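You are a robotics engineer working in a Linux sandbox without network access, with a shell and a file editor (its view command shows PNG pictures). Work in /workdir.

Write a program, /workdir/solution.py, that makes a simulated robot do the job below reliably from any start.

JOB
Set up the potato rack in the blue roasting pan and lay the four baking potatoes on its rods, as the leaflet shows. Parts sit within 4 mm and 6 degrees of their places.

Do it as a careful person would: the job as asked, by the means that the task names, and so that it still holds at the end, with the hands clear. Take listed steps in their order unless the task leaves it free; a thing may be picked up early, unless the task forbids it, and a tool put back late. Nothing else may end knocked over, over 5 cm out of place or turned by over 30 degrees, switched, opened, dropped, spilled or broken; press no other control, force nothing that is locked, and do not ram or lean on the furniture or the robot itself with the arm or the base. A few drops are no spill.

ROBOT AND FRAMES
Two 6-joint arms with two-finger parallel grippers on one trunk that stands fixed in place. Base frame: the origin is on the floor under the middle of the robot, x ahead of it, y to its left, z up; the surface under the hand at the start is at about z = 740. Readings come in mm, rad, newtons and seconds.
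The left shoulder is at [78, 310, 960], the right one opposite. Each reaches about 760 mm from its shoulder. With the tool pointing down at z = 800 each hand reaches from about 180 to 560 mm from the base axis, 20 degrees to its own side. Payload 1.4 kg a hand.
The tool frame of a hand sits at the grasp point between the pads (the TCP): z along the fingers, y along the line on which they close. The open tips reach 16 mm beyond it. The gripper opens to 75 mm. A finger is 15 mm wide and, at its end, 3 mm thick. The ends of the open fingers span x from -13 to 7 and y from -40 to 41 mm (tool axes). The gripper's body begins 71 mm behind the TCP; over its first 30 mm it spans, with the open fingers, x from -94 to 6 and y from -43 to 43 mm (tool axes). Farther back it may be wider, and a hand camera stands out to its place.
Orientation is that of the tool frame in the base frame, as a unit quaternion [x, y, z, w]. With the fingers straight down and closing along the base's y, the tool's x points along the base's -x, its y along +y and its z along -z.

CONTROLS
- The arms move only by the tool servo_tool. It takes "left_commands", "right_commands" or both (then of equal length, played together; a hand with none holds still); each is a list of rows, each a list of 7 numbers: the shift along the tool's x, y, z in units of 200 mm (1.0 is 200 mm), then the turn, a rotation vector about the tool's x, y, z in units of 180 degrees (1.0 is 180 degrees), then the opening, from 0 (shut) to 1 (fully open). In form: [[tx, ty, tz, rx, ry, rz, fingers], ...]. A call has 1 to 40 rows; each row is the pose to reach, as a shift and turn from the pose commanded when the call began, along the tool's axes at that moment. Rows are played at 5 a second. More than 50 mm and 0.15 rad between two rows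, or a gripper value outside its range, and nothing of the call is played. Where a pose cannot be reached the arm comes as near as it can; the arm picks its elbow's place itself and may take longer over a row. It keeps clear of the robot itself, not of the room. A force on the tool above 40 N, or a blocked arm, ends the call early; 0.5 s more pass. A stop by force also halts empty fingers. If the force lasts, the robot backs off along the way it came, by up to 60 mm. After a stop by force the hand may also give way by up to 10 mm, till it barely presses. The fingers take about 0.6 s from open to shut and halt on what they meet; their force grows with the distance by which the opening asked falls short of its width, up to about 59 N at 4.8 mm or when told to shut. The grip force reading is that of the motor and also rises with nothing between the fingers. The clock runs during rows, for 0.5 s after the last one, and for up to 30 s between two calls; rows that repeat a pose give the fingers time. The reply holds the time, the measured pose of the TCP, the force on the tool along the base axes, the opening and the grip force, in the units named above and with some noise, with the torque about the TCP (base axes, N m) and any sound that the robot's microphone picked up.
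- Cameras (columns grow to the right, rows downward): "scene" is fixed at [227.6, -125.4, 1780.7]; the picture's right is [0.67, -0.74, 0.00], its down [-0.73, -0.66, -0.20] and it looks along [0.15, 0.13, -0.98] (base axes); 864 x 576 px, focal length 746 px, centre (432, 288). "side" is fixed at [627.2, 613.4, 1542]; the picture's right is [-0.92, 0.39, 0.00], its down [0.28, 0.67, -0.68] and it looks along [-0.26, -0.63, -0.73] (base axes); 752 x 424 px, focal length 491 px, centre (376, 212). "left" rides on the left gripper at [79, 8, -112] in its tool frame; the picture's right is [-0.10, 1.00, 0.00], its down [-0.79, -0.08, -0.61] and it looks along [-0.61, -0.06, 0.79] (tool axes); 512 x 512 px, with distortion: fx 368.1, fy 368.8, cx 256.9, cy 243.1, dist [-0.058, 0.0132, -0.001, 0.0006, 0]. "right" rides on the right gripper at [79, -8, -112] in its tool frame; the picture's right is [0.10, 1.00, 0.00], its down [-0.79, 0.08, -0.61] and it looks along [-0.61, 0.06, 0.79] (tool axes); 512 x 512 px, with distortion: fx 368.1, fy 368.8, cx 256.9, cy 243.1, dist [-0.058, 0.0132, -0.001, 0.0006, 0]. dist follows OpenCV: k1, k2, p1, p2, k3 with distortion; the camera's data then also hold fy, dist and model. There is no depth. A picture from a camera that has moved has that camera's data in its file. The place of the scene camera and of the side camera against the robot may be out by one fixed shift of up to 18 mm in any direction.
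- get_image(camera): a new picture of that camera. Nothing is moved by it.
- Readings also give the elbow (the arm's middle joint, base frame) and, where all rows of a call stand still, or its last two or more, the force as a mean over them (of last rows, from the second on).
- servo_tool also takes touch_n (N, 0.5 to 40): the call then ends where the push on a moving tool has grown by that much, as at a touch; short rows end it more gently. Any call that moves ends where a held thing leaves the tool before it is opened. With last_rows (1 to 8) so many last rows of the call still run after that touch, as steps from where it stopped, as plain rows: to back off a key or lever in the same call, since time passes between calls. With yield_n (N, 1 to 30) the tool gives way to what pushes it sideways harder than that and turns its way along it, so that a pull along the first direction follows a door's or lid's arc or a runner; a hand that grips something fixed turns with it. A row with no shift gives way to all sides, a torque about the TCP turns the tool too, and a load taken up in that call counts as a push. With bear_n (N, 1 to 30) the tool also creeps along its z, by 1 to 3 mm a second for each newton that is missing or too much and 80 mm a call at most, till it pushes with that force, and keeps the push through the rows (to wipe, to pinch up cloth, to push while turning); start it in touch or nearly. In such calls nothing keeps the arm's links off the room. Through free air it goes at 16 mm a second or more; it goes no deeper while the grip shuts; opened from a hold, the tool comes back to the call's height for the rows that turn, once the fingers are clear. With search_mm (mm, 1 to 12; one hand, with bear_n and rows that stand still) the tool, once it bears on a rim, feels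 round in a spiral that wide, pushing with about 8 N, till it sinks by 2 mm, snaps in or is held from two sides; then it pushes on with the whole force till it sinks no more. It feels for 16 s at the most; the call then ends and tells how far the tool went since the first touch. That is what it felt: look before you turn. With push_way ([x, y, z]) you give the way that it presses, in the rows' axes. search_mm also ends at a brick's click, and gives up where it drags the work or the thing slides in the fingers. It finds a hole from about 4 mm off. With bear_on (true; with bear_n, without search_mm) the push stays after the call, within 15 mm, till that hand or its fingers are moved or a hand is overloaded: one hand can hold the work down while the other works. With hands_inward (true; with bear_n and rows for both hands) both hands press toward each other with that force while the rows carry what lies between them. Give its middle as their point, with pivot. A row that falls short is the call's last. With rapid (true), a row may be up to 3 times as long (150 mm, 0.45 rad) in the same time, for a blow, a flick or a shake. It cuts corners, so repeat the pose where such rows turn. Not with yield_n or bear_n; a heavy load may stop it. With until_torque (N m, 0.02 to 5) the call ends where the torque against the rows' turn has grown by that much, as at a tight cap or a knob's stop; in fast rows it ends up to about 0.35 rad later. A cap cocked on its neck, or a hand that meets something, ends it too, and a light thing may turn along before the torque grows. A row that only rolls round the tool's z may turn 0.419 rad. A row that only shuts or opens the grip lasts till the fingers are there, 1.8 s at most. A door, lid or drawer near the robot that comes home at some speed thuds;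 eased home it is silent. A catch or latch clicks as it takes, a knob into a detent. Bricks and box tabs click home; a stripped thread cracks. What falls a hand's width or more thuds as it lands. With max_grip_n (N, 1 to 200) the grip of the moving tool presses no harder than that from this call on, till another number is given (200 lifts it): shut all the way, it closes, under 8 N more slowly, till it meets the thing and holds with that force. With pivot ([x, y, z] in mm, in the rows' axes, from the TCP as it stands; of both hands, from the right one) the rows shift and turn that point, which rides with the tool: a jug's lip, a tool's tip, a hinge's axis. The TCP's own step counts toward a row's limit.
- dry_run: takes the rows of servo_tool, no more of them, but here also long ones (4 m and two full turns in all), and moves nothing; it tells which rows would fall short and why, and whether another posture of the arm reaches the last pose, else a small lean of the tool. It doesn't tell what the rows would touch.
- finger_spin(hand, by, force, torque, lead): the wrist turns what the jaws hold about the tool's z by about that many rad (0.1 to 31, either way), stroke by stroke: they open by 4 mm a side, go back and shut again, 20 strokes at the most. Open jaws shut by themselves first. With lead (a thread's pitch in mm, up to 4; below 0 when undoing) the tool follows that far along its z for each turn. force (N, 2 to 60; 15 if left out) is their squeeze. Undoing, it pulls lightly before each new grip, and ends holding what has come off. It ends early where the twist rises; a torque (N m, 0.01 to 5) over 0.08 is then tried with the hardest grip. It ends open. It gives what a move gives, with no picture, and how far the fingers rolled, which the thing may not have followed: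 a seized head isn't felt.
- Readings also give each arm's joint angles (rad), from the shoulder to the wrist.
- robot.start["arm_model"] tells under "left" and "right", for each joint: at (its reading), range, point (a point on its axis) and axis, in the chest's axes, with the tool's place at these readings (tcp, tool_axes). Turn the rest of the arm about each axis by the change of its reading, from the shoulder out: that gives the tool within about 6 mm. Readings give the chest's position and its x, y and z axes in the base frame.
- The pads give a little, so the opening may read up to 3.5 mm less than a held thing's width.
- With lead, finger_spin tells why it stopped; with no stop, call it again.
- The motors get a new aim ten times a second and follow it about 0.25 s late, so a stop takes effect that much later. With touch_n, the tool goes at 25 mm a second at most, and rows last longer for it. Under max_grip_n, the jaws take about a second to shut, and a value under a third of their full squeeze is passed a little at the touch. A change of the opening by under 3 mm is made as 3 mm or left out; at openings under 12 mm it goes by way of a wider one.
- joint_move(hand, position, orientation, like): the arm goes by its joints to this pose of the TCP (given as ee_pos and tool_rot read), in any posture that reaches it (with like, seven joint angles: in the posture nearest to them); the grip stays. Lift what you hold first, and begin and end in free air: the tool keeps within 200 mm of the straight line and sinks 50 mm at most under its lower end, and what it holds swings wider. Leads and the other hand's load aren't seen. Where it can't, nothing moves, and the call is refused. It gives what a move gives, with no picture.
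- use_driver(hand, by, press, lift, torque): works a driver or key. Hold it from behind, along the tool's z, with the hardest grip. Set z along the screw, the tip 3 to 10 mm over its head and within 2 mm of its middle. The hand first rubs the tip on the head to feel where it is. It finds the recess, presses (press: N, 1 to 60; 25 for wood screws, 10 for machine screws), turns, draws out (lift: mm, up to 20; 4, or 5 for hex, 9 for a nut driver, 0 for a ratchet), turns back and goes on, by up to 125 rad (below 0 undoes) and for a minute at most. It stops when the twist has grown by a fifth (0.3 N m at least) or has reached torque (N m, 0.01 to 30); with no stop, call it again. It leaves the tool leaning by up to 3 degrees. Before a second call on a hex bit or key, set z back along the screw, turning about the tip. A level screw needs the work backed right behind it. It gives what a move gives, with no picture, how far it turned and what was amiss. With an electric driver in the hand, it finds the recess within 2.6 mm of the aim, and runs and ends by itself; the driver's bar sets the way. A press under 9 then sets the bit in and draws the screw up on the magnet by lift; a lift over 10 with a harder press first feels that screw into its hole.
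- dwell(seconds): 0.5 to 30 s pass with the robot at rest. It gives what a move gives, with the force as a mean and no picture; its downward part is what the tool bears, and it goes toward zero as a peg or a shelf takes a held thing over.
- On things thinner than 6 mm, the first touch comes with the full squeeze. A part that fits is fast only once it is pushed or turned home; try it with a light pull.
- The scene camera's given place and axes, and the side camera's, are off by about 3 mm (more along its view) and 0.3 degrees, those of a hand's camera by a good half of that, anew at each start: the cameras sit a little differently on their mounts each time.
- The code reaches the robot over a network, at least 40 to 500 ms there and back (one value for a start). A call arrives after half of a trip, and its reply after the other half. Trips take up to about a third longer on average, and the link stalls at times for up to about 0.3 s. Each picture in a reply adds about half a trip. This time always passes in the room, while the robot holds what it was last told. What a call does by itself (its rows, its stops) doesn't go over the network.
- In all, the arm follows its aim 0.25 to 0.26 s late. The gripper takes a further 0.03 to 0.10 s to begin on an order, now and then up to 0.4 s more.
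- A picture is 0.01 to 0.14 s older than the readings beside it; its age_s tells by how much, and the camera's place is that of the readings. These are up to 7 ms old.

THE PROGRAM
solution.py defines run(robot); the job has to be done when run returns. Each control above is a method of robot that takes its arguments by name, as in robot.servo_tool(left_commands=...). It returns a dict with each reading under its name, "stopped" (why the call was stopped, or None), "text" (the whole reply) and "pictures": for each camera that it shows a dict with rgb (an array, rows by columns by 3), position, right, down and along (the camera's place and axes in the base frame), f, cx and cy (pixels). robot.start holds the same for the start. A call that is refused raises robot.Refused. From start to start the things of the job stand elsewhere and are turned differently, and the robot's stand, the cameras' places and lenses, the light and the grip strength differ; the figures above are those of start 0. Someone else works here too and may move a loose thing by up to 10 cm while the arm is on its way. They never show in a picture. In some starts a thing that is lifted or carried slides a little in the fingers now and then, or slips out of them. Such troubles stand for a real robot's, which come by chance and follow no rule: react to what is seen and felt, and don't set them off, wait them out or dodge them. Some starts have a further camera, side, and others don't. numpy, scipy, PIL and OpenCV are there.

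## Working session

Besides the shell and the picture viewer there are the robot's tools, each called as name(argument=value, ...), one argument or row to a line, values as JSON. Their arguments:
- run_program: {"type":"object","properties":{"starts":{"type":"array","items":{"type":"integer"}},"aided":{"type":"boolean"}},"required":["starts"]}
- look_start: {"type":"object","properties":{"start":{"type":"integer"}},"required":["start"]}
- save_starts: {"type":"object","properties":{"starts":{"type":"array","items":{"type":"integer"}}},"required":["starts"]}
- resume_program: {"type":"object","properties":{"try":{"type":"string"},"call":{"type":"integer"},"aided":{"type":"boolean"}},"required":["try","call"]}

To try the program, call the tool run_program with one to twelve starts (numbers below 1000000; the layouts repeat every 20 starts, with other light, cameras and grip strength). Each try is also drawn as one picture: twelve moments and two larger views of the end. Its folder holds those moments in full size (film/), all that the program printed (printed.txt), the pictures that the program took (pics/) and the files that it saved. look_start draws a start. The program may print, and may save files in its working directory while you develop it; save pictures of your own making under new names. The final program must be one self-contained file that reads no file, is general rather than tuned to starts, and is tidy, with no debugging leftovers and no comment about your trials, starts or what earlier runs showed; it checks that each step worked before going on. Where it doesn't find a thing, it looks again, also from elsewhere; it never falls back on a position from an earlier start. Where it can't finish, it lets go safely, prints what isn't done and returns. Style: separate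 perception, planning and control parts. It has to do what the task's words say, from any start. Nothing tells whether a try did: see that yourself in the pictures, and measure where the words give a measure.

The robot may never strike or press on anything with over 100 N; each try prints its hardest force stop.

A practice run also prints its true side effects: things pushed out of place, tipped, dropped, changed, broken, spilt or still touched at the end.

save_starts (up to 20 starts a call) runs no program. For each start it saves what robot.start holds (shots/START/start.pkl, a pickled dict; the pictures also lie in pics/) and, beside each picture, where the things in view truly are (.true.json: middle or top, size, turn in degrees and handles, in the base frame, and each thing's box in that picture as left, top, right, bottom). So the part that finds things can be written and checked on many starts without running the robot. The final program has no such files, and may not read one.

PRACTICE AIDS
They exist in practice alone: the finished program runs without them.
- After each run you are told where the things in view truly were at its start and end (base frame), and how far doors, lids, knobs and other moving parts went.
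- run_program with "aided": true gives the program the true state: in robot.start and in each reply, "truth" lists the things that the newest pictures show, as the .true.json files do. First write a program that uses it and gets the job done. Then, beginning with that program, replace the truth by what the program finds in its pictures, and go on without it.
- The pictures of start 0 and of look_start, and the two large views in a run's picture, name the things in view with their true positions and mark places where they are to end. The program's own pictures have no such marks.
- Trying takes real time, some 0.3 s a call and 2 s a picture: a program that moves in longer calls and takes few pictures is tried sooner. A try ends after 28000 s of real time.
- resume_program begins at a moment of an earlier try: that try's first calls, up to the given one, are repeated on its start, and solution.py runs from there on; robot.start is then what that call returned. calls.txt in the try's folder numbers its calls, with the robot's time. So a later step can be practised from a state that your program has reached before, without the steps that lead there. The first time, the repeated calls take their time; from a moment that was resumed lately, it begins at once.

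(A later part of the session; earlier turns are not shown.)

run_program(
  starts=[0,1,4,6,7],
  aided=true,
)

```text
start 0: the program ran to its end; ended at 1147 s after 716 calls; force stops 0; side effects: none; picture: runs/034_start0/film.png
truly, at the start (base frame, mm): roasting pan middle [535.0, -57.0, 754.0], turned -91.0 degrees; notched plate middle [350.0, -19.0, 772.0], turned -103.0 degrees; notched plate middle [396.0, -30.0, 772.0], turned -103.0 degrees; rack rod middle [490.0, -260.0, 762.0], turned -16.0 degrees; rack rod middle [481.0, -291.0, 762.0], turned -16.0 degrees; rack rod middle [472.0, -323.0, 762.0], turned -16.0 degrees; rack rod middle [464.0, -355.0, 762.0], turned -16.0 degrees; baking potato middle [434.0, 140.0, 760.0], turned -6.0 degrees; baking potato middle [436.0, 238.0, 760.0], turned 175.0 degrees; baking potato middle [561.0, 150.0, 760.0], turned -178.0 degrees; baking potato middle [560.0, 228.0, 760.0], turned 7.0 degrees; plate holder middle [373.0, -25.0, 749.0], turned -103.0 degrees; rod rest middle [477.0, -308.0, 751.0], turned -106.0 degrees; ricing disc middle [480.0, -500.0, 761.0], turned -90.0 degrees; spacer sleeve middle [380.0, -530.0, 761.0], turned -90.0 degrees; disc rest middle [480.0, -500.0, 750.0], turned -90.0 degrees
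truly, at the end (base frame, mm): roasting pan middle [535.0, -57.0, 754.0], turned -91.0 degrees; notched plate middle [536.0, 53.0, 770.0], turned -1.0 degrees; notched plate middle [532.0, -167.0, 770.0], turned 179.0 degrees; rack rod middle [513.0, -57.0, 788.0], turned 89.0 degrees; rack rod middle [478.0, -57.0, 788.0], turned 89.0 degrees; rack rod middle [590.0, -58.0, 788.0], turned 89.0 degrees; rack rod middle [554.0, -57.0, 788.0], turned 89.0 degrees; baking potato middle [574.0, -7.0, 808.0], turned 86.0 degrees; baking potato middle [572.0, -113.0, 808.0], turned 91.0 degrees; baking potato middle [495.0, -111.0, 808.0], turned 91.0 degrees; baking potato middle [497.0, -5.0, 809.0], turned -89.0 degrees; spacer sleeve middle [380.0, -530.0, 761.0], turned -90.0 degrees; spacer sleeve middle [380.0, -600.0, 761.0], turned -90.0 degrees; ricing disc middle [480.0, -500.0, 761.0], turned -90.0 degrees; disc rest middle [480.0, -500.0, 750.0], turned -90.0 degrees; rod rest middle [476.0, -309.0, 751.0], turned -105.0 degrees
INJECT holder [-14.  41.  -4.]
Trouble with the right plate: the holder isn't where it was
INJECT pan [ -1. -30.  -2.]
Trouble with the right plate: the pan isn't where it was
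INJECT rest [-29.  -5.   1.]
Trouble with rod 2: the rest isn't where it was
INJECT pan [-10. -27.  -0.]
Trouble with rod 3: the pan isn't where it was
Trouble with rod 3: the pan isn't to be seen
INJECT pan [-11.  23.  -1.]
INJECT potato [ 89. -15.   1.]
Trouble with the potatoes: the potato isn't where it was
Trouble with the potatoes: the pan isn't to be seen
INJECT drop right [578.  -5. 867.]
Trouble with the potatoes: injected
INJECT drop right [578.  -5. 864.]
Trouble with the potatoes: injected
left to do 0
FINAL 0,-3,0/2/1 0,-1,0/-3/4 -1,-3,0/2/1 -1,-1,1/2/3

start 1: the program ran to its end; ended at 1229 s after 660 calls; force stops 0; side effects: none; picture: runs/034_start1/film.png
truly, at the start (base frame, mm): roasting pan middle [585.0, 0.0, 754.0], turned -90.0 degrees; notched plate middle [394.0, 27.0, 772.0], turned -80.0 degrees; notched plate middle [441.0, 35.0, 772.0], turned -80.0 degrees; rack rod middle [490.0, -190.0, 762.0], turned 11.0 degrees; rack rod middle [496.0, -223.0, 762.0], turned 11.0 degrees; rack rod middle [502.0, -255.0, 762.0], turned 11.0 degrees; rack rod middle [508.0, -287.0, 762.0], turned 11.0 degrees; baking potato middle [484.0, 190.0, 760.0], turned -6.0 degrees; baking potato middle [486.0, 288.0, 760.0], turned 175.0 degrees; baking potato middle [611.0, 200.0, 760.0], turned -178.0 degrees; baking potato middle [610.0, 278.0, 760.0], turned 7.0 degrees; spacer sleeve middle [430.0, -480.0, 761.0], turned -90.0 degrees; spacer sleeve middle [430.0, -550.0, 761.0], turned -90.0 degrees; ricing disc middle [530.0, -450.0, 761.0], turned -90.0 degrees; disc rest middle [530.0, -450.0, 750.0], turned -90.0 degrees; press plunger middle [530.0, -550.0, 797.0], turned -90.0 degrees
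truly, at the end (base frame, mm): roasting pan middle [585.0, 0.0, 754.0], turned -90.0 degrees; notched plate middle [586.0, 110.0, 770.0], turned 0.0 degrees; notched plate middle [586.0, -110.0, 770.0], turned 180.0 degrees; rack rod middle [597.0, -26.0, 779.0], turned 93.0 degrees; rack rod middle [530.0, -1.0, 788.0], turned 90.0 degrees; rack rod middle [642.0, -2.0, 788.0], turned 90.0 degrees; rack rod middle [607.0, 0.0, 788.0], turned 90.0 degrees; baking potato middle [484.0, 190.0, 760.0], turned -6.0 degrees; baking potato middle [619.0, 10.0, 808.0], turned 90.0 degrees; baking potato middle [561.0, 49.0, 768.0], turned 85.0 degrees; baking potato middle [536.0, 59.0, 811.0], turned -81.0 degrees; spacer sleeve middle [430.0, -480.0, 761.0], turned -90.0 degrees; spacer sleeve middle [430.0, -550.0, 761.0], turned -90.0 degrees; ricing disc middle [530.0, -450.0, 761.0], turned -90.0 degrees; disc rest middle [530.0, -450.0, 750.0], turned -90.0 degrees; press plunger middle [530.0, -550.0, 797.0], turned -90.0 degrees
INJECT holder [-56. -19.  -4.]
Trouble with the right plate: the holder isn't where it was
INJECT pan [-29.  11.   9.]
Trouble with the right plate: the pan isn't where it was
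INJECT pan [-26. -16.   6.]
Trouble with rod 1: the pan isn't where it was
Trouble with rod 1: the pan isn't to be seen
INJECT rest [-83.  -7.   7.]
Trouble with rod 4: the rest isn't where it was
INJECT pan [-25. -12.  -3.]
Trouble with the potatoes: the potato has slid in the fingers
Trouble with the potatoes: the pan isn't to be seen
INJECT potato [28. 18. -0.]
Trouble with the potatoes: a potato isn't where it was laid
INJECT drop left [608. 273. 814.]
Trouble with the potatoes: injected
INJECT drop left [548.  58. 863.]
Trouble with the potatoes: injected
Trouble with the potatoes: the potato isn't where it was
Trouble with the potatoes: the potato has slid in the fingers
Trouble with the potatoes: the potato isn't where it was
Trouble with the potatoes: the potato isn't where it was
Trouble with the potatoes: the potato isn't where it was
Trouble with the potatoes: the potato isn't where it was
Trouble with the potatoes: the potato isn't where it was
left to do 1
FINAL -4,62,0/0/39 -4,-42,0/0/39 72,62,0/0/39 -11,7,3/9/1

start 4: the program ran to its end; ended at 1484 s after 921 calls; force stops 0; side effects: roast potato0 on the floor; roast potato2 is still touched; picture: runs/034_start4/film.png
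truly, at the start (base frame, mm): roasting pan middle [564.0, -57.0, 754.0], turned -93.0 degrees; notched plate middle [390.0, -11.0, 772.0], turned -92.0 degrees; notched plate middle [438.0, -13.0, 772.0], turned -92.0 degrees; rack rod middle [539.0, -283.0, 762.0], turned -12.0 degrees; rack rod middle [532.0, -315.0, 762.0], turned -12.0 degrees; rack rod middle [525.0, -347.0, 762.0], turned -12.0 degrees; rack rod middle [518.0, -380.0, 762.0], turned -12.0 degrees; baking potato middle [484.0, 140.0, 760.0], turned -6.0 degrees; baking potato middle [486.0, 238.0, 760.0], turned 175.0 degrees; baking potato middle [611.0, 150.0, 760.0], turned -178.0 degrees; baking potato middle [610.0, 228.0, 760.0], turned 7.0 degrees; spacer sleeve middle [430.0, -530.0, 761.0], turned -90.0 degrees; spacer sleeve middle [430.0, -600.0, 761.0], turned -90.0 degrees; ricing disc middle [530.0, -500.0, 761.0], turned -90.0 degrees; press plunger middle [530.0, -600.0, 797.0], turned -90.0 degrees; disc rest middle [530.0, -500.0, 750.0], turned -90.0 degrees
truly, at the end (base frame, mm): roasting pan middle [552.0, -54.0, 754.0], turned -90.0 degrees; notched plate middle [550.0, 57.0, 770.0], turned 0.0 degrees; notched plate middle [551.0, -164.0, 770.0], turned -180.0 degrees; rack rod middle [529.0, -53.0, 788.0], turned 90.0 degrees; rack rod middle [495.0, -54.0, 788.0], turned 90.0 degrees; rack rod middle [606.0, -54.0, 788.0], turned 90.0 degrees; rack rod middle [572.0, -53.0, 788.0], turned 90.0 degrees; baking potato middle [353.0, -265.0, 20.0], turned 122.0 degrees; baking potato middle [479.0, 237.0, 760.0], turned 157.0 degrees; baking potato middle [207.0, 388.0, 934.0], turned 171.0 degrees; baking potato middle [610.0, 228.0, 760.0], turned 7.0 degrees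; spacer sleeve middle [430.0, -530.0, 761.0], turned -90.0 degrees; spacer sleeve middle [430.0, -600.0, 761.0], turned -90.0 degrees; ricing disc middle [530.0, -500.0, 761.0], turned -90.0 degrees; disc rest middle [530.0, -500.0, 750.0], turned -90.0 degrees; rod rest middle [528.0, -332.0, 751.0], turned -102.0 degrees
INJECT pan [ -7. -30.   6.]
Trouble with the right plate: the pan isn't where it was
INJECT holder [-37.   9.   9.]
Trouble with the left plate: the holder isn't where it was
INJECT pan [-21. -23.  -0.]
Trouble with rod 2: the pan isn't where it was
Trouble with rod 2: the pan isn't to be seen
Trouble with rod 3: the rod has slid in the fingers
INJECT rest [-40. -18.  -6.]
Trouble with rod 4: the rest isn't where it was
INJECT drop right [615. -27. 853.]
Trouble with the potatoes: injected
INJECT potato [-0.  0.  0.]
INJECT drop right [529. -21. 866.]
Trouble with the potatoes: injected
INJECT pan [-12. -44.   2.]
Trouble with the potatoes: the potato has slid in the fingers
Trouble with the potatoes: the pan isn't to be seen
Trouble with the potatoes: the potato doesn't come down between the rods
Trouble with the potatoes: the move ended early: out of reach
Trouble with the potatoes: the move ended early: out of reach
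Trouble with the potatoes: the move ended early: out of reach
Trouble with the potatoes: the move ended early: out of reach
Trouble with the potatoes: the move ended early: out of reach
Trouble with the potatoes: the move ended early: out of reach
Trouble with the potatoes: the move ended early: out of reach
left to do 1
FINAL -237,-159,-788/32/13 20,230,-48/-83/13 -161,-159,-788/32/13 -35,239,-48/67/13

start 6: the program ran to its end; ended at 1119 s after 582 calls; force stops 0; side effects: roast potato2 is still touched; picture: runs/034_start6/film.png
truly, at the start (base frame, mm): roasting pan middle [523.0, -8.0, 754.0], turned -88.0 degrees; notched plate middle [329.0, -19.0, 772.0], turned -92.0 degrees; notched plate middle [377.0, -21.0, 772.0], turned -92.0 degrees; rack rod middle [500.0, -204.0, 762.0], turned 2.0 degrees; rack rod middle [501.0, -237.0, 762.0], turned 2.0 degrees; rack rod middle [502.0, -270.0, 762.0], turned 2.0 degrees; rack rod middle [504.0, -303.0, 762.0], turned 2.0 degrees; baking potato middle [434.0, 190.0, 760.0], turned -6.0 degrees; baking potato middle [436.0, 288.0, 760.0], turned 175.0 degrees; baking potato middle [561.0, 200.0, 760.0], turned -178.0 degrees; baking potato middle [560.0, 278.0, 760.0], turned 7.0 degrees; plate holder middle [353.0, -20.0, 749.0], turned -92.0 degrees; rod rest middle [502.0, -254.0, 751.0], turned -88.0 degrees
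truly, at the end (base frame, mm): roasting pan middle [475.0, 119.0, 754.0], turned -79.0 degrees; notched plate middle [453.0, 227.0, 770.0], turned 11.0 degrees; notched plate middle [495.0, 11.0, 770.0], turned -169.0 degrees; rack rod middle [452.0, 116.0, 788.0], turned 101.0 degrees; rack rod middle [419.0, 110.0, 788.0], turned 101.0 degrees; rack rod middle [528.0, 131.0, 788.0], turned 101.0 degrees; rack rod middle [494.0, 124.0, 788.0], turned 101.0 degrees; baking potato middle [405.0, 302.0, 759.0], turned 14.0 degrees; baking potato middle [526.0, 69.0, 807.0], turned 104.0 degrees; baking potato middle [259.0, 379.0, 930.0], turned 150.0 degrees; baking potato middle [557.0, 285.0, 760.0], turned -24.0 degrees; spacer sleeve middle [380.0, -480.0, 761.0], turned -90.0 degrees; spacer sleeve middle [380.0, -550.0, 761.0], turned -90.0 degrees; ricing disc middle [480.0, -450.0, 761.0], turned -90.0 degrees; disc rest middle [480.0, -450.0, 750.0], turned -90.0 degrees; press plunger middle [480.0, -550.0, 797.0], turned -90.0 degrees
INJECT holder [-22.  92.   0.]
Trouble with the right plate: the holder isn't where it was
INJECT pan [-17. -24.  -7.]
Trouble with the right plate: the pan isn't where it was
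INJECT rest [ 17. -44.  -6.]
Trouble with rod 3: the rest isn't where it was
INJECT pan [-13. -27.  -4.]
Trouble with rod 4: the pan isn't where it was
Trouble with rod 4: the pan isn't to be seen
INJECT drop left [568. -77. 859.]
Trouble with the potatoes: injected
INJECT pan [ -2. -31.  -0.]
INJECT potato [-23. -80.   2.]
Trouble with the potatoes: the potato isn't where it was
Trouble with the potatoes: the pan isn't to be seen
Trouble with the potatoes: the potato isn't where it was
Trouble with the potatoes: the potato isn't where it was
INJECT drop right [556.   3. 861.]
Trouble with the potatoes: injected
Trouble with the potatoes: the potato has slid in the fingers
  !! 565 stopped in row 2 (left hand): the arm was blocked (hand on something outside); the commanded pose is now the measured one []
Trouble with the potatoes: the move ended early: stopped in row 2 (left hand): the arm was blocked (hand on something outside); the commanded pose is now the measured one
Trouble with the potatoes: the move ended early: out of reach
Trouble with the potatoes: the move ended early: out of reach
Trouble with the potatoes: the move ended early: out of reach
Trouble with the potatoes: the move ended early: out of reach
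left to do 1
FINAL 2,-7,-1/3/24 2,-111,-1/3/24 78,-7,-1/3/24 78,-111,-1/3/24

start 7: the program ran to its end; ended at 850 s after 482 calls; force stops 0; side effects: roast potato0 is still touched; picture: runs/034_start7/film.png
truly, at the start (base frame, mm): roasting pan middle [574.0, -107.0, 754.0], turned -94.0 degrees; notched plate middle [384.0, -150.0, 772.0], turned -85.0 degrees; notched plate middle [432.0, -146.0, 772.0], turned -85.0 degrees; rack rod middle [517.0, -319.0, 762.0], turned -3.0 degrees; rack rod middle [516.0, -352.0, 762.0], turned -3.0 degrees; rack rod middle [514.0, -384.0, 762.0], turned -3.0 degrees; rack rod middle [512.0, -417.0, 762.0], turned -3.0 degrees; baking potato middle [484.0, 90.0, 760.0], turned -6.0 degrees; baking potato middle [486.0, 188.0, 760.0], turned 175.0 degrees; baking potato middle [611.0, 100.0, 760.0], turned -178.0 degrees; baking potato middle [610.0, 178.0, 760.0], turned 7.0 degrees; plate holder middle [408.0, -148.0, 749.0], turned -85.0 degrees; rod rest middle [515.0, -369.0, 751.0], turned -93.0 degrees; spacer sleeve middle [430.0, -580.0, 761.0], turned -90.0 degrees; ricing disc middle [530.0, -550.0, 761.0], turned -90.0 degrees; disc rest middle [530.0, -550.0, 750.0], turned -90.0 degrees
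truly, at the end (base frame, mm): roasting pan middle [574.0, -107.0, 754.0], turned -94.0 degrees; notched plate middle [581.0, 2.0, 770.0], turned -4.0 degrees; notched plate middle [565.0, -217.0, 770.0], turned 176.0 degrees; rack rod middle [552.0, -105.0, 788.0], turned 86.0 degrees; rack rod middle [518.0, -103.0, 788.0], turned 86.0 degrees; rack rod middle [629.0, -111.0, 788.0], turned 86.0 degrees; rack rod middle [595.0, -109.0, 788.0], turned 86.0 degrees; baking potato middle [553.0, -87.0, 901.0], turned 74.0 degrees; baking potato middle [486.0, 188.0, 760.0], turned 175.0 degrees; baking potato middle [611.0, 100.0, 760.0], turned -178.0 degrees; baking potato middle [610.0, 178.0, 760.0], turned 7.0 degrees; plate holder middle [407.0, -147.0, 749.0], turned -86.0 degrees; rack leaflet middle [786.0, -100.0, 873.0], turned -90.0 degrees; rod rest middle [515.0, -369.0, 751.0], turned -93.0 degrees
INJECT pan [ -2. -39.  -3.]
Trouble with the right plate: the pan isn't where it was
INJECT holder [-12.  36.   2.]
Trouble with the left plate: the holder isn't where it was
Trouble with the left plate: the left arm has no place to look from
Trouble with the left plate: the holder isn't where it was
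Trouble with the left plate: the holder isn't where it was
INJECT pan [  2. -36.   2.]
Trouble with rod 1: the pan isn't where it was
Trouble with rod 1: the pan isn't to be seen
INJECT rest [41. 15.  8.]
Trouble with rod 3: the rest isn't where it was
INJECT drop right [469.  93. 818.]
Trouble with the potatoes: injected
INJECT drop right [616. -60. 860.]
Trouble with the potatoes: injected
INJECT pan [-15.  34.   2.]
Trouble with the potatoes: the potato doesn't come down between the rods
Trouble with the potatoes: the pan isn't to be seen
Trouble with the potatoes: the move ended early: out of reach
Trouble with the potatoes: the move ended early: out of reach
Trouble with the potatoes: the move ended early: out of reach
Trouble with the potatoes: the move ended early: out of reach
Trouble with the potatoes: the move ended early: out of reach
Trouble with the potatoes: the move ended early: out of reach
Trouble with the potatoes: the move ended early: out of reach
Trouble with the potatoes: the move ended early: out of reach
left to do 1
FINAL -60,70,93/-12/9 -60,-34,93/-12/9 16,70,93/-12/9 16,-34,93/-12/9
```

```bash
cd /workdir
grep -v "^   fit" runs/034_start7/log.txt | awk '/INJECT pan \[-15/{f=1} f' | cut -c1-140 | head -48; python3 - <<'E'
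import pickle,numpy as np
np.set_printoptions(precision=2,suppress=True,linewidth=200)
for s in (7,4,6):
    M,F=pickle.load(open(f'/workdir/runs/034_start{s}/moves.pkl','rb'))
    k=[i for i,m in enumerate(M) if 'as far as' in m[2]['text']]
    print(s,[M[i][0] for i in k])
    for i in k[:2]:
        n,kw,r=M[i];h=[a for a in kw if 'commands' in a][0];print(n,h,len(kw[h]),r['text'].split('\n')[0][:260],np.degrees(r[h[:-9]+'_joint angles']))
E
```

```text
INJECT pan [-15.  34.   2.]
potato 88 True [-0.19  0.71 -0.73  0.24  1.09  1.  ]
rack seen 88 127 0.74 [ 14.18 -28.63  -1.7    0.55  -0.06  -1.23]
potato 89 True [ 0.33  0.18  1.03  0.32 -1.53  0.16]
rack seen 89 137 0.71 [-2.59 -1.2   2.99  0.01  0.17 -0.52]
potato 90 True [-0.16 -0.26  0.14 -0.13 -0.08 -0.33]
rack seen 90 135 0.85 [-0.64 -0.38 -0.47 -0.02  0.07 -0.  ]
potato 91 True [ 0.09 -0.01 -0.21 -0.02  0.24 -0.03]
rack seen 91 140 0.86 [-0.42 -0.36 -0.17  0.02  0.05 -0.03]
aligned 1 53 [ 0.24  0.22  0.92  0.14  0.3  -0.56]
sunk [ 0.63 -1.98  0.73 -0.4  -0.42  0.56]
potato 92 True [-0.06 -0.1   0.31 -0.04 -0.46 -0.11]
rack seen 92 131 0.85 [ 0.27 -0.24  0.29  0.01  0.1   0.05]
potato 93 True [-0.02  0.09 -0.21 -0.03  0.31  0.13]
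rack seen 93 143 0.89 [-0.6  -0.52 -0.47 -0.07  0.1  -0.07]
aligned 1 53 [ 0.04 -0.18  0.77 -0.08  0.27 -0.24]
sunk [ 0.65 -1.26  1.97 -0.48 -0.55  0.23]
potato 94 True [ 0.01 -0.04 -0.06  0.06  0.12 -0.05]
rack seen 94 141 0.87 [ 0.69  0.03  0.51  0.09 -0.1   0.15]
aligned 0 52 [-0.43 -0.68  0.75 -0.44 -0.13  0.39]
sunk [ 0.35  0.78  0.83  0.29  0.06 -0.4 ]
potato 95 True [-1.27 -2.25 -2.06 -5.88 -6.6  -5.75]
settled [-1.36 -1.64 -1.23 -4.5  -4.27 -5.4 ] ('TRUE', [1.4, -1.4, -1.0], -5, 9)
rack seen 96 116 0.39 [ 1.62 -2.55 12.72  0.52 -0.16  0.05]
potato 96 True [-32.53  -9.6   -2.77   0.4    3.32  -3.75]
laid 96 (-38, 52) [-3.8  -1.12 -9.25] [  8.44 -34.39  -5.8 ] False ('TRUE', [1.4, -1.4, -1.0], -5, 9)
MOVE right 0 (38, -52) pitch 50 roll 0 cost 1.9
potato 97 True [ 4.64 -5.7   2.75 -0.22 -1.93  2.12]
potato 98 True [-2.2  -0.18  3.01 -0.3  -1.16 -0.09]
potato 99 True [-0.68  0.42 -0.17  0.41  0.41 -0.54]
potato 100 True [-0.6   0.53  0.3  -0.07 -0.36  0.75]
rack seen 100 80 0.32 [13.46  7.2   0.13 -0.23  0.24 -0.96]
potato 101 True [ 0.16  0.22  0.16  0.03 -0.25  0.24]
rack seen 101 68 0.36 [-4.8  -0.24 -0.83  0.07  0.   -0.22]
potato 102 True [ 0.27  0.11 -0.04 -0.25 -0.05  0.08]
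rack seen 102 24 0.08 [-1.69  0.52  1.57 -0.01  0.08  0.11]
potato 103 True [ 0.3   0.76  0.17  0.26 -1.05  1.16]
rack seen 103 47 0.16 [-1.9   0.03  2.55  0.04  0.28  0.06]
potato 104 True [ 0.55  0.18 -0.21 -0.07  0.    0.26]
rack seen 104 41 0.14 [-2.14 -0.06  2.65  0.09  0.29  0.08]
aligned 2 41 [-0.66 -0.18 -1.48  0.04  0.07 -0.99]
sunk [ 2.75 -4.27  7.3  -1.64 -0.9   1.07]
potato 105 True [-0.68 -0.85  0.28  0.06 -0.44 -1.15]
rack seen 105 37 0.13 [-3.09  0.86 -0.67 -0.31 -0.36 -0.25]
potato 106 True [ 0.23  0.52 -0.01 -0.12 -0.04  0.73]
rack seen 106 47 0.16 [-3.44 -0.25  2.07  0.12  0.21  0.04]
aligned 1 42 [-0.49 -0.72 -1.92  0.14  0.74 -0.37]
sunk [ 2.6  -2.92  7.12 -1.47 -1.6   0.48]
7 [451, 454, 457, 460, 463, 466, 469, 472, 475, 478, 481]
451 right_commands 17 time: 797.5 [ 14.21  37.13   0.    89.73  18.11  54.49 -46.52]
454 right_commands 5 time: 802.7 [ 14.5   37.13   0.    89.61  17.82  54.6  -46.7 ]
4 [902, 904, 906, 908, 910, 912, 914, 916, 918, 920]
902 left_commands 6 time: 1453.7 [-28.42  10.2    0.   105.6   86.29  86.69 -25.32]
904 left_commands 19 time: 1457.1 [-28.42  10.2    0.   105.88  86.29  86.69 -24.69]
6 [569, 571, 573, 575, 577, 579, 581]
569 left_commands 20 time: 1099.6 [-17.07  21.31   0.    98.2   86.52  88.58 -30.08]
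571 left_commands 21 time: 1102.8 [-17.19  21.08   0.    98.61  86.52  88.69 -29.79]
```

```bash
cd /workdir && python3 - <<'E'
import pickle,numpy as np
np.set_printoptions(precision=1,suppress=True,linewidth=200)
for s,ns in ((7,(448,451)),(4,(899,902)),(6,(560,569))):
    M,F=pickle.load(open(f'/workdir/runs/034_start{s}/moves.pkl','rb'))
    for n,kw,r in M:
        if ns[0]<=n<=ns[1]:
            h=[a for a in kw if 'commands' in a][0];hand=h[:-9];print(s,n,hand,len(kw[h]),np.degrees(r[hand+'_joint angles']),np.array(r[hand+'_ee_pos']),r[hand+'_contact_force'],r[hand+'_gripper_width'],[l[:330] for l in r['text'].split('\n') if 'as far' in l])
st=pickle.load(open('shots/7/start.pkl','rb'))
for h in ('left','right'): print([np.degrees(j['range']).round().tolist() for j in st['arm_model'][h]['joints']])
E
grep -v "^   fit" runs/034_start6/log.txt | awk '/INJECT drop right/{f=1} f' | cut -c1-130 | head -30
```

```text
7 451 right 17 [ 14.2  37.1   0.   89.7  18.1  54.5 -46.5] [ 544.8 -104.3  868.5] [-1.1, -2.7, -1.2] 53.1 ['right hand out of reach, approached as far as the arm can: row 14 (row 14: the arm would meet the other arm; short by 24.0 mm and 0.07 rad)']
4 899 right 9 [ 0.4 27.5  0.  78.3 71.7 89.9  0.7] [ 420.4 -296.6  942.8] [-2.9, -0.3, -0.3] 1.0 []
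4 901 right 9 [-26.8   4.8   0.  103.7  68.   90.1 -26.4] [ 291.  -439.2  960.2] [2.1, -0.7, -0.1] 1.0 []
4 902 left 6 [-28.4  10.2   0.  105.6  86.3  86.7 -25.3] [219.4 396.6 958.8] [1.8, 0.6, -0.5] 48.4 ['left hand out of reach, approached as far as the arm can: row 1 (row 1: joint 4 at its end (1 is at the shoulder); short by 13.0 mm and 0.087 rad)']
6 560 left 2 [ 31.9  53.6   0.   71.3   9.6  64.8 -57.9] [568.8 -61.  840.4] [2.6, 1.9, 21.3] 49.7 []
6 561 left 2 [ 32.   53.8   0.   70.7  10.4  64.9 -57.9] [568.8 -61.2 840.3] [0.4, 3.0, 21.3] 49.7 []
6 563 left 2 [ 32.7  54.4   0.   69.5  12.3  67.  -58.9] [567.6 -61.9 837.2] [0.0, 2.4, 22.0] 49.5 []
6 564 left 2 [ 32.6  54.8   0.   68.8  13.1  66.8 -58.8] [567.3 -61.4 834.7] [0.2, 2.2, 22.4] 49.5 []
6 565 left 2 [ 32.4  54.1   0.   68.4  10.6  66.5 -58.7] [577.5 -66.4 851.7] [-3.2, 1.1, 2.2] 49.5 []
6 567 left 10 [ 33.2  53.6   0.   64.1  30.1  66.6 -59.4] [534.5 -47.2 839.3] [3.0, -0.7, 13.9] 48.3 []
6 569 left 20 [-17.1  21.3   0.   98.2  86.5  88.6 -30.1] [263.9 381.6 937.8] [1.6, 0.1, -0.6] 48.1 ['left hand out of reach, approached as far as the arm can: row 15 (row 15: joint 4 at its end (1 is at the shoulder); short by 19.0 mm and 0.07 rad)']
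INJECT drop right [556.   3. 861.]
TROUBLE the potatoes injected 115
inspect 119 [ 1.88  0.32 -2.08 12.99 -0.5   5.17]
inspect 120 [ 4.1  -0.12 -1.37 13.04 -0.35  2.26]
MOVE right 1 (38, 52) pitch 44 roll 0 cost 1.3
potato 121 True [-4.47  4.5   7.31  1.1   0.3  -0.15]
potato 122 True [ 0.11 -0.13 -0.22  0.01 -0.53  0.12]
potato 123 True [-0.18  0.21  0.31 -0.2   0.07  0.09]
potato 124 True [ 0.    0.15  0.12  0.06 -0.17  0.24]
rack seen 124 131 0.66 [ 2.52  4.    1.06 -0.05  0.17  0.19]
potato 125 True [-0.29  0.15 -0.09 -0.09  0.79  0.26]
rack seen 125 85 0.44 [ 0.76  0.25  1.57  0.07 -0.23  0.29]
potato 126 True [ 0.34  0.02  0.05 -0.57  8.57  0.29]
rack seen 126 77 0.42 [-1.65  0.21 -1.75 -0.05  0.    0.1 ]
potato 127 True [ 3.62  0.75  0.35 -0.68  2.97  1.16]
rack seen 127 66 0.29 [-2.    0.11 -0.5  -0.03  0.24  0.14]
potato 128 True [ 1.74  0.31  0.87 -0.92  3.61  0.57]
TROUBLE the potatoes the potato has slid in the fingers 129
inspect 133 [ 2.05  0.45 -2.27 13.   -0.52  5.23]
inspect 134 [ 4.14  0.57 -1.19 13.04 -0.33  2.23]
inspect 135 [ -1.05   0.05   0.83 -18.51  -5.45  -5.9 ]
MOVE left 2 (38, -52) pitch 44 roll 0 cost 1.3
potato 136 True [ 3.06  4.09 -2.13  2.57 -0.29  5.28]
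potato 137 True [ 0.33 -1.04  1.43 -0.36 -0.2   0.04]
potato 138 True [-2.01 -0.58  1.64 -0.49  0.02 -1.31]
potato 139 True [ 1.2  -1.59 -0.49 -0.34  0.23 -2.28]
rack seen 139 103 0.54 [ 2.23 -2.84  0.76 -0.19 -0.19  0.09]
potato 140 True [ 0.82  0.71 -0.87  0.08  0.7   0.81]
rack seen 140 96 0.51 [-2.06  0.14 -0.53  0.07 -0.18  0.26]
potato 141 True [ 0.11  0.64  0.22 -0.39  0.71  1.01]Traceback (most recent call last):
  File "<stdin>", line 9, in <module>
KeyError: 'joints'
```

View /workdir/runs/034_start6/film.png

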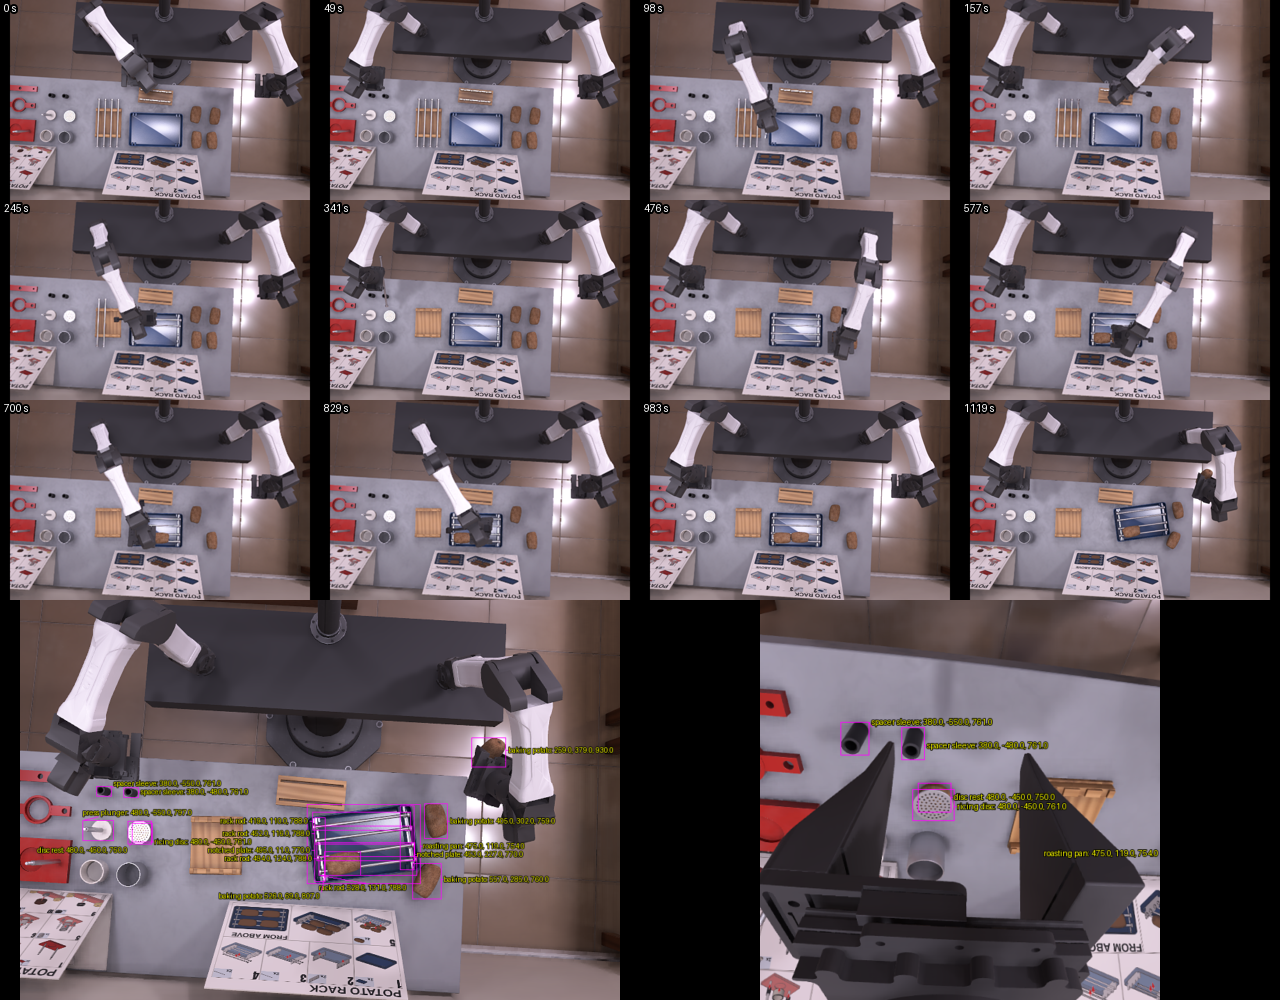

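```bash
cd /workdir && python3 - <<'E'
import pickle,numpy as np,glob,re
np.set_printoptions(precision=2,suppress=True,linewidth=200)
for f in sorted(glob.glob('runs/033_*/moves.pkl'))+sorted(glob.glob('runs/034_*/moves.pkl')):
    M,F=pickle.load(open(f,'rb'));D=np.degrees([x['droop'] for x in F]);E=np.degrees([x['aim']-x['r1'] for x in F])
    print(f[5:-10],'droop',np.abs(D).max(0),'lead',np.abs(E).max(0))
# rack fits in the first (aside) view of each lay, and in the row checks
A=[];B=[]
for f in sorted(glob.glob('runs/033_*/log.txt')+glob.glob('runs/027_*/log.txt')):
    L=[l for l in open(f).read().split('\n') if not l.startswith('   fit')]
    st=0
    for i,l in enumerate(L):
        if l.startswith('MOVE'): st=1
        if l.startswith('rack seen'):
            v=[float(x) for x in re.findall(r'-?\d+\.?\d*',l)][1:]
            if st==1: A.append(v);st=0
            elif L[i+2:i+3] and L[i+2].startswith('laid'): B.append(v)
for X in (np.array(A),np.array(B)):
    print(len(X),'count',np.percentile(X[:,0],[0,2,10,50]),'share',np.percentile(X[:,1],[0,2,10,50]),'shift',np.percentile(np.abs(X[:,2:5]),[50,90,100],axis=0).T.tolist())
E
```

```text
033_start60 droop [0.17 0.41 0.71 0.62 0.5  0.21] lead [0.55 2.96 1.68 1.72 1.38 0.74]
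033_start61 droop [0.11 0.35 0.63 0.63 0.36 0.23] lead [0.43 1.74 2.08 1.89 1.3  0.84]
033_start62 droop [0.17 0.41 0.41 0.57 0.63 0.21] lead [0.47 2.75 1.56 2.1  1.41 0.79]
033_start63 droop [0.13 0.47 0.4  0.67 0.41 0.22] lead [0.51 1.99 1.5  2.   1.16 0.79]
033_start64 droop [0.11 0.44 0.63 0.59 0.35 0.2 ] lead [0.6  2.21 2.19 2.2  1.27 0.78]
033_start65 droop [0.2  0.75 1.02 0.82 0.48 0.33] lead [0.68 2.35 2.27 1.88 1.48 0.96]
033_start66 droop [0.2  0.57 0.46 0.57 0.35 0.25] lead [0.58 2.08 1.86 1.81 1.16 0.92]
033_start67 droop [0.2  0.53 0.36 0.7  0.58 0.2 ] lead [0.53 2.52 2.   1.93 1.35 0.81]
033_start68 droop [0.16 0.45 0.39 0.66 0.4  0.22] lead [0.45 2.04 1.51 2.34 1.25 0.77]
033_start69 droop [0.18 0.43 0.67 0.69 0.5  0.23] lead [0.51 1.81 2.35 2.06 1.26 0.88]
034_start0 droop [0.2  0.44 0.66 0.61 0.42 0.36] lead [0.65 2.12 2.55 2.25 1.25 0.86]
034_start1 droop [0.23 3.31 2.15 1.61 0.75 0.27] lead [0.57 4.17 2.59 5.35 1.51 0.95]
034_start4 droop [ 1.78  4.92  3.62 15.86  3.13  2.64] lead [ 2.2   6.06  3.7  17.02  5.56  3.2 ]
034_start6 droop [ 1.04  8.83  5.93 20.35  1.53  1.37] lead [ 1.72 10.28  6.55 22.12  2.17  2.11]
034_start7 droop [0.16 0.56 0.54 0.65 0.44 0.21] lead [0.54 2.4  2.27 1.71 1.33 0.83]
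100 count [ 30.    41.98  76.   177.5 ] share [0.45 0.52 0.67 0.86] shift [[0.965, 2.221, 5.65], [1.07, 2.7370000000000005, 4.3], [0.615, 1.4650000000000003, 2.28]]
159 count [ 29.    33.32  39.   101.  ] share [0.69 0.73 0.76 0.84] shift [[0.79, 2.358000000000001, 4.67], [0.57, 1.0320000000000011, 2.36], [0.87, 2.6340000000000003, 5.4]]
```

```bash
cd /workdir && for s in 0 1 7; do grep -B9 "pan isn't to be seen" runs/034_start$s/log.txt | cut -c1-100 | awk '{print}' | tail -n 10; done | head -32;  grep -v "^   fit" runs/034_start7/log.txt | awk '/INJECT holder/{f=1} f' | cut -c1-130 | head -10; grep -v "^   fit" runs/034_start4/log.txt | grep -B6 "rod has slid" | cut -c1-130
```

```text
   fit [75] PanRim 76 0.58 [-2.53 -0.95 -0.88  0.49  0.5  -0.04]
   fit [75] PanRim 76 0.58 [-2.53 -0.95 -0.88  0.49  0.5  -0.04]
   fit [75] PanRim 76 0.58 [-2.53 -0.94 -0.88  0.49  0.49 -0.04]
   fit [75] PanRim 76 0.58 [-2.53 -0.94 -0.88  0.49  0.5  -0.04]
   fit [75] PanRim 76 0.58 [-2.53 -0.94 -0.88  0.49  0.5  -0.04]
   fit [75] PanRim 78 0.6 [-2.58 -0.93 -0.95  0.49  0.55 -0.03]
   fit [75] PanRim 78 0.6 [-2.58 -0.93 -0.95  0.49  0.56 -0.03]
   fit [75] PanRim 76 0.58 [-2.53 -0.94 -0.88  0.49  0.5  -0.04]
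   fit [75] PanRim 87 0.66 [-2.73 -0.91 -0.98  0.54  0.78  0.06]
TROUBLE the potatoes the pan isn't to be seen 76
   fit [78] PanRim 36 0.33 [-0.11  0.34 -0.49  0.04  0.11  0.32]
   fit [78] PanRim 35 0.32 [ 0.36  0.37 -0.36  0.03  0.05  0.32]
   fit [78] PanRim 36 0.33 [-0.12  0.34 -0.5   0.04  0.11  0.32]
   fit [78] PanRim 36 0.33 [-0.12  0.34 -0.49  0.04  0.1   0.32]
   fit [78] PanRim 36 0.33 [-0.07  0.38 -0.5   0.03  0.1   0.34]
   fit [78] PanRim 36 0.33 [-0.12  0.35 -0.49  0.04  0.11  0.33]
   fit [78] PanRim 36 0.33 [-0.1   0.35 -0.49  0.04  0.11  0.32]
   fit [78] PanRim 35 0.32 [ 0.36  0.37 -0.36  0.03  0.05  0.32]
   fit [78] PanRim 37 0.33 [-3.73 -1.45 -0.8  -0.03  0.36  0.94]
TROUBLE the potatoes the pan isn't to be seen 79
   fit [113] PanRim 66 0.48 [ 1.26  0.32  1.34 -0.1  -0.29 -0.34]
   fit [113] PanRim 66 0.48 [ 1.26  0.32  1.34 -0.1  -0.29 -0.34]
   fit [113] PanRim 66 0.48 [ 1.27  0.32  1.35 -0.1  -0.29 -0.34]
   fit [113] PanRim 66 0.48 [ 1.26  0.32  1.35 -0.1  -0.29 -0.34]
   fit [113] PanRim 66 0.48 [ 1.27  0.32  1.35 -0.09 -0.29 -0.34]
   fit [113] PanRim 66 0.48 [ 1.26  0.32  1.34 -0.1  -0.29 -0.34]
   fit [113] PanRim 66 0.48 [ 1.26  0.32  1.35 -0.1  -0.29 -0.34]
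   fit [113] PanRim 66 0.48 [ 1.26  0.32  1.35 -0.1  -0.29 -0.34]
   fit [113] PanRim 71 0.53 [ 1.24  0.46  1.   -0.13 -0.59 -0.44]
TROUBLE the potatoes the pan isn't to be seen 114
INJECT holder [-12.  36.   2.]
TROUBLE the left plate the holder isn't where it was 17
MOVED holder [ 10.67 -36.83   0.     0.     0.    -1.89]
TROUBLE the left plate the left arm has no place to look from 17
TROUBLE the left plate the holder isn't where it was 18
TROUBLE the left plate the holder isn't where it was 19
plate in hand 20 182 0.81 [-0.15  0.47  0.33 -0.33 -0.33 -0.17]
plate in hand 21 197 0.88 [ 0.07 -0.14 -0.05  0.1  -0.   -0.19]
plate in hand 22 198 0.88 [ 0.19 -0.14 -0.28 -0.08 -0.   -0.1 ]
plate in hand 23 200 0.88 [-0.15 -0.02 -0.14 -0.01  0.05  0.02]
rod in hand 50 65 0.79 [-0.02 -0.01  0.02 -0.    0.    0.  ]
plate seen 50 [-0.07  1.17 -0.08]
aligned 1 -14 [ 0.79 -2.59 20.14 -1.02 -0.24  0.06] ('TRUE', [57.0, 2.0, 66.0], 0, 24)
  sank 20.1 16.3 0.0
  sank 3.8 2.1 2.0
rod in hand 51 44 0.54 [ 0.06  0.05 -0.15 -0.    0.1   0.  ]
TROUBLE rod 3 the rod has slid in the fingers 52
```

```bash
cd /workdir && python3 - <<'E'
import numpy as np,glob,re
np.set_printoptions(precision=2,suppress=True,linewidth=200)
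for key in ('rod in hand','plate in hand','rod check'):
    A=[]
    for f in sorted(glob.glob('runs/03[34]_*/log.txt')+glob.glob('runs/02[67]_*/log.txt')):
        for l in open(f):
            if l.startswith(key): A.append([float(x) for x in re.findall(r'-?\d+\.?\d*',l)][1:])
    X=np.array(A);print(key,len(X),'count',np.percentile(X[:,0],[0,.5,2,10,50]),'share',np.percentile(X[:,1],[0,.5,2,10,50]))
    if key=='rod check': print(np.percentile(X[:,2],[0,2,10,50]),np.percentile(X[:,3],[0,2,10,50]),np.percentile(np.abs(X[:,4:]).max(1),[50,90,98,100]))
    else: print(np.abs(X[:,2:]).max(0))
E
sed -n '/^def fit_held_rod/,/^class Skin/p' src/25_things.py
```

```text
rod in hand 629 count [44.   49.14 54.   59.8  70.  ] share [0.54 0.59 0.65 0.72 0.83]
[3.77 1.99 3.57 0.   4.5  0.  ]
plate in hand 342 count [140.   144.   160.82 187.   209.  ] share [0.61 0.64 0.72 0.81 0.89]
[ 7.32  2.16 23.26  0.38  5.32  0.56]
rod check 126 count [142.   143.88 150.   175.   228.5 ] share [0.78 0.8  0.88 0.9  0.93]
[23.  23.5 25.  43.5] [0.92 0.93 0.96 1.  ] [0.51 0.8  1.09 3.01]
def fit_held_rod(view, T):
    """Finds a rod in the fingers of the hand that took the picture, by its two heads.

    The near head is close to the camera. The far one is the first bright ridge along the shaft,
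    in the slit between the fingers.
    """
    head, doubt = RodHead(-1), spread(1.5, 1, 1.5, 0.01, 0.01, 0.01)
    sight = unit(([-119, 0, 0] - apply(inv(T), view.eye)) * [1, 0, 1])
    grid = itertools.product(np.arange(-8, 8.1, 2), np.arange(-2.8, 2.9, 0.35), np.arange(-12, 12.1, 0.35))
    moves = np.array(list(grid)) @ [sight, [0, 1, 0], np.cross(sight, [0, 1, 0])]
    scores = head.scores(view, T, moves) * (1 - 0.01 * norm(moves, axis=1))
    T = fit_shape([head], [view], T @ shift(*moves[scores.argmax()]), doubt, (4, 3, 2)).pose
    poses = [T @ shift(-119, 0, 0) @ pose(rot_y(angle)) @ shift(119, 0, 0) for angle in np.arange(11, -8, -0.1)]
    pixels = view.project([[apply(P, (119, y, np.sqrt(49 - y * y))) for P in poses]
                           for y in np.array([-1, -2, -3]) * SIDE[view.name]])
    ridge = -gaussian_filter1d(np.log(view.sample(pixels).mean((0, 2)) + 20), 2.5, order=2)
    if ridge.max() < 0.008:
        return Fit(T)
    first = np.argmax(ridge > 0.008)
    return fit_shape([head], [view], poses[first + ridge[first:first + 12].argmax()], doubt, (3, 2))


class Skin(Shape):
```

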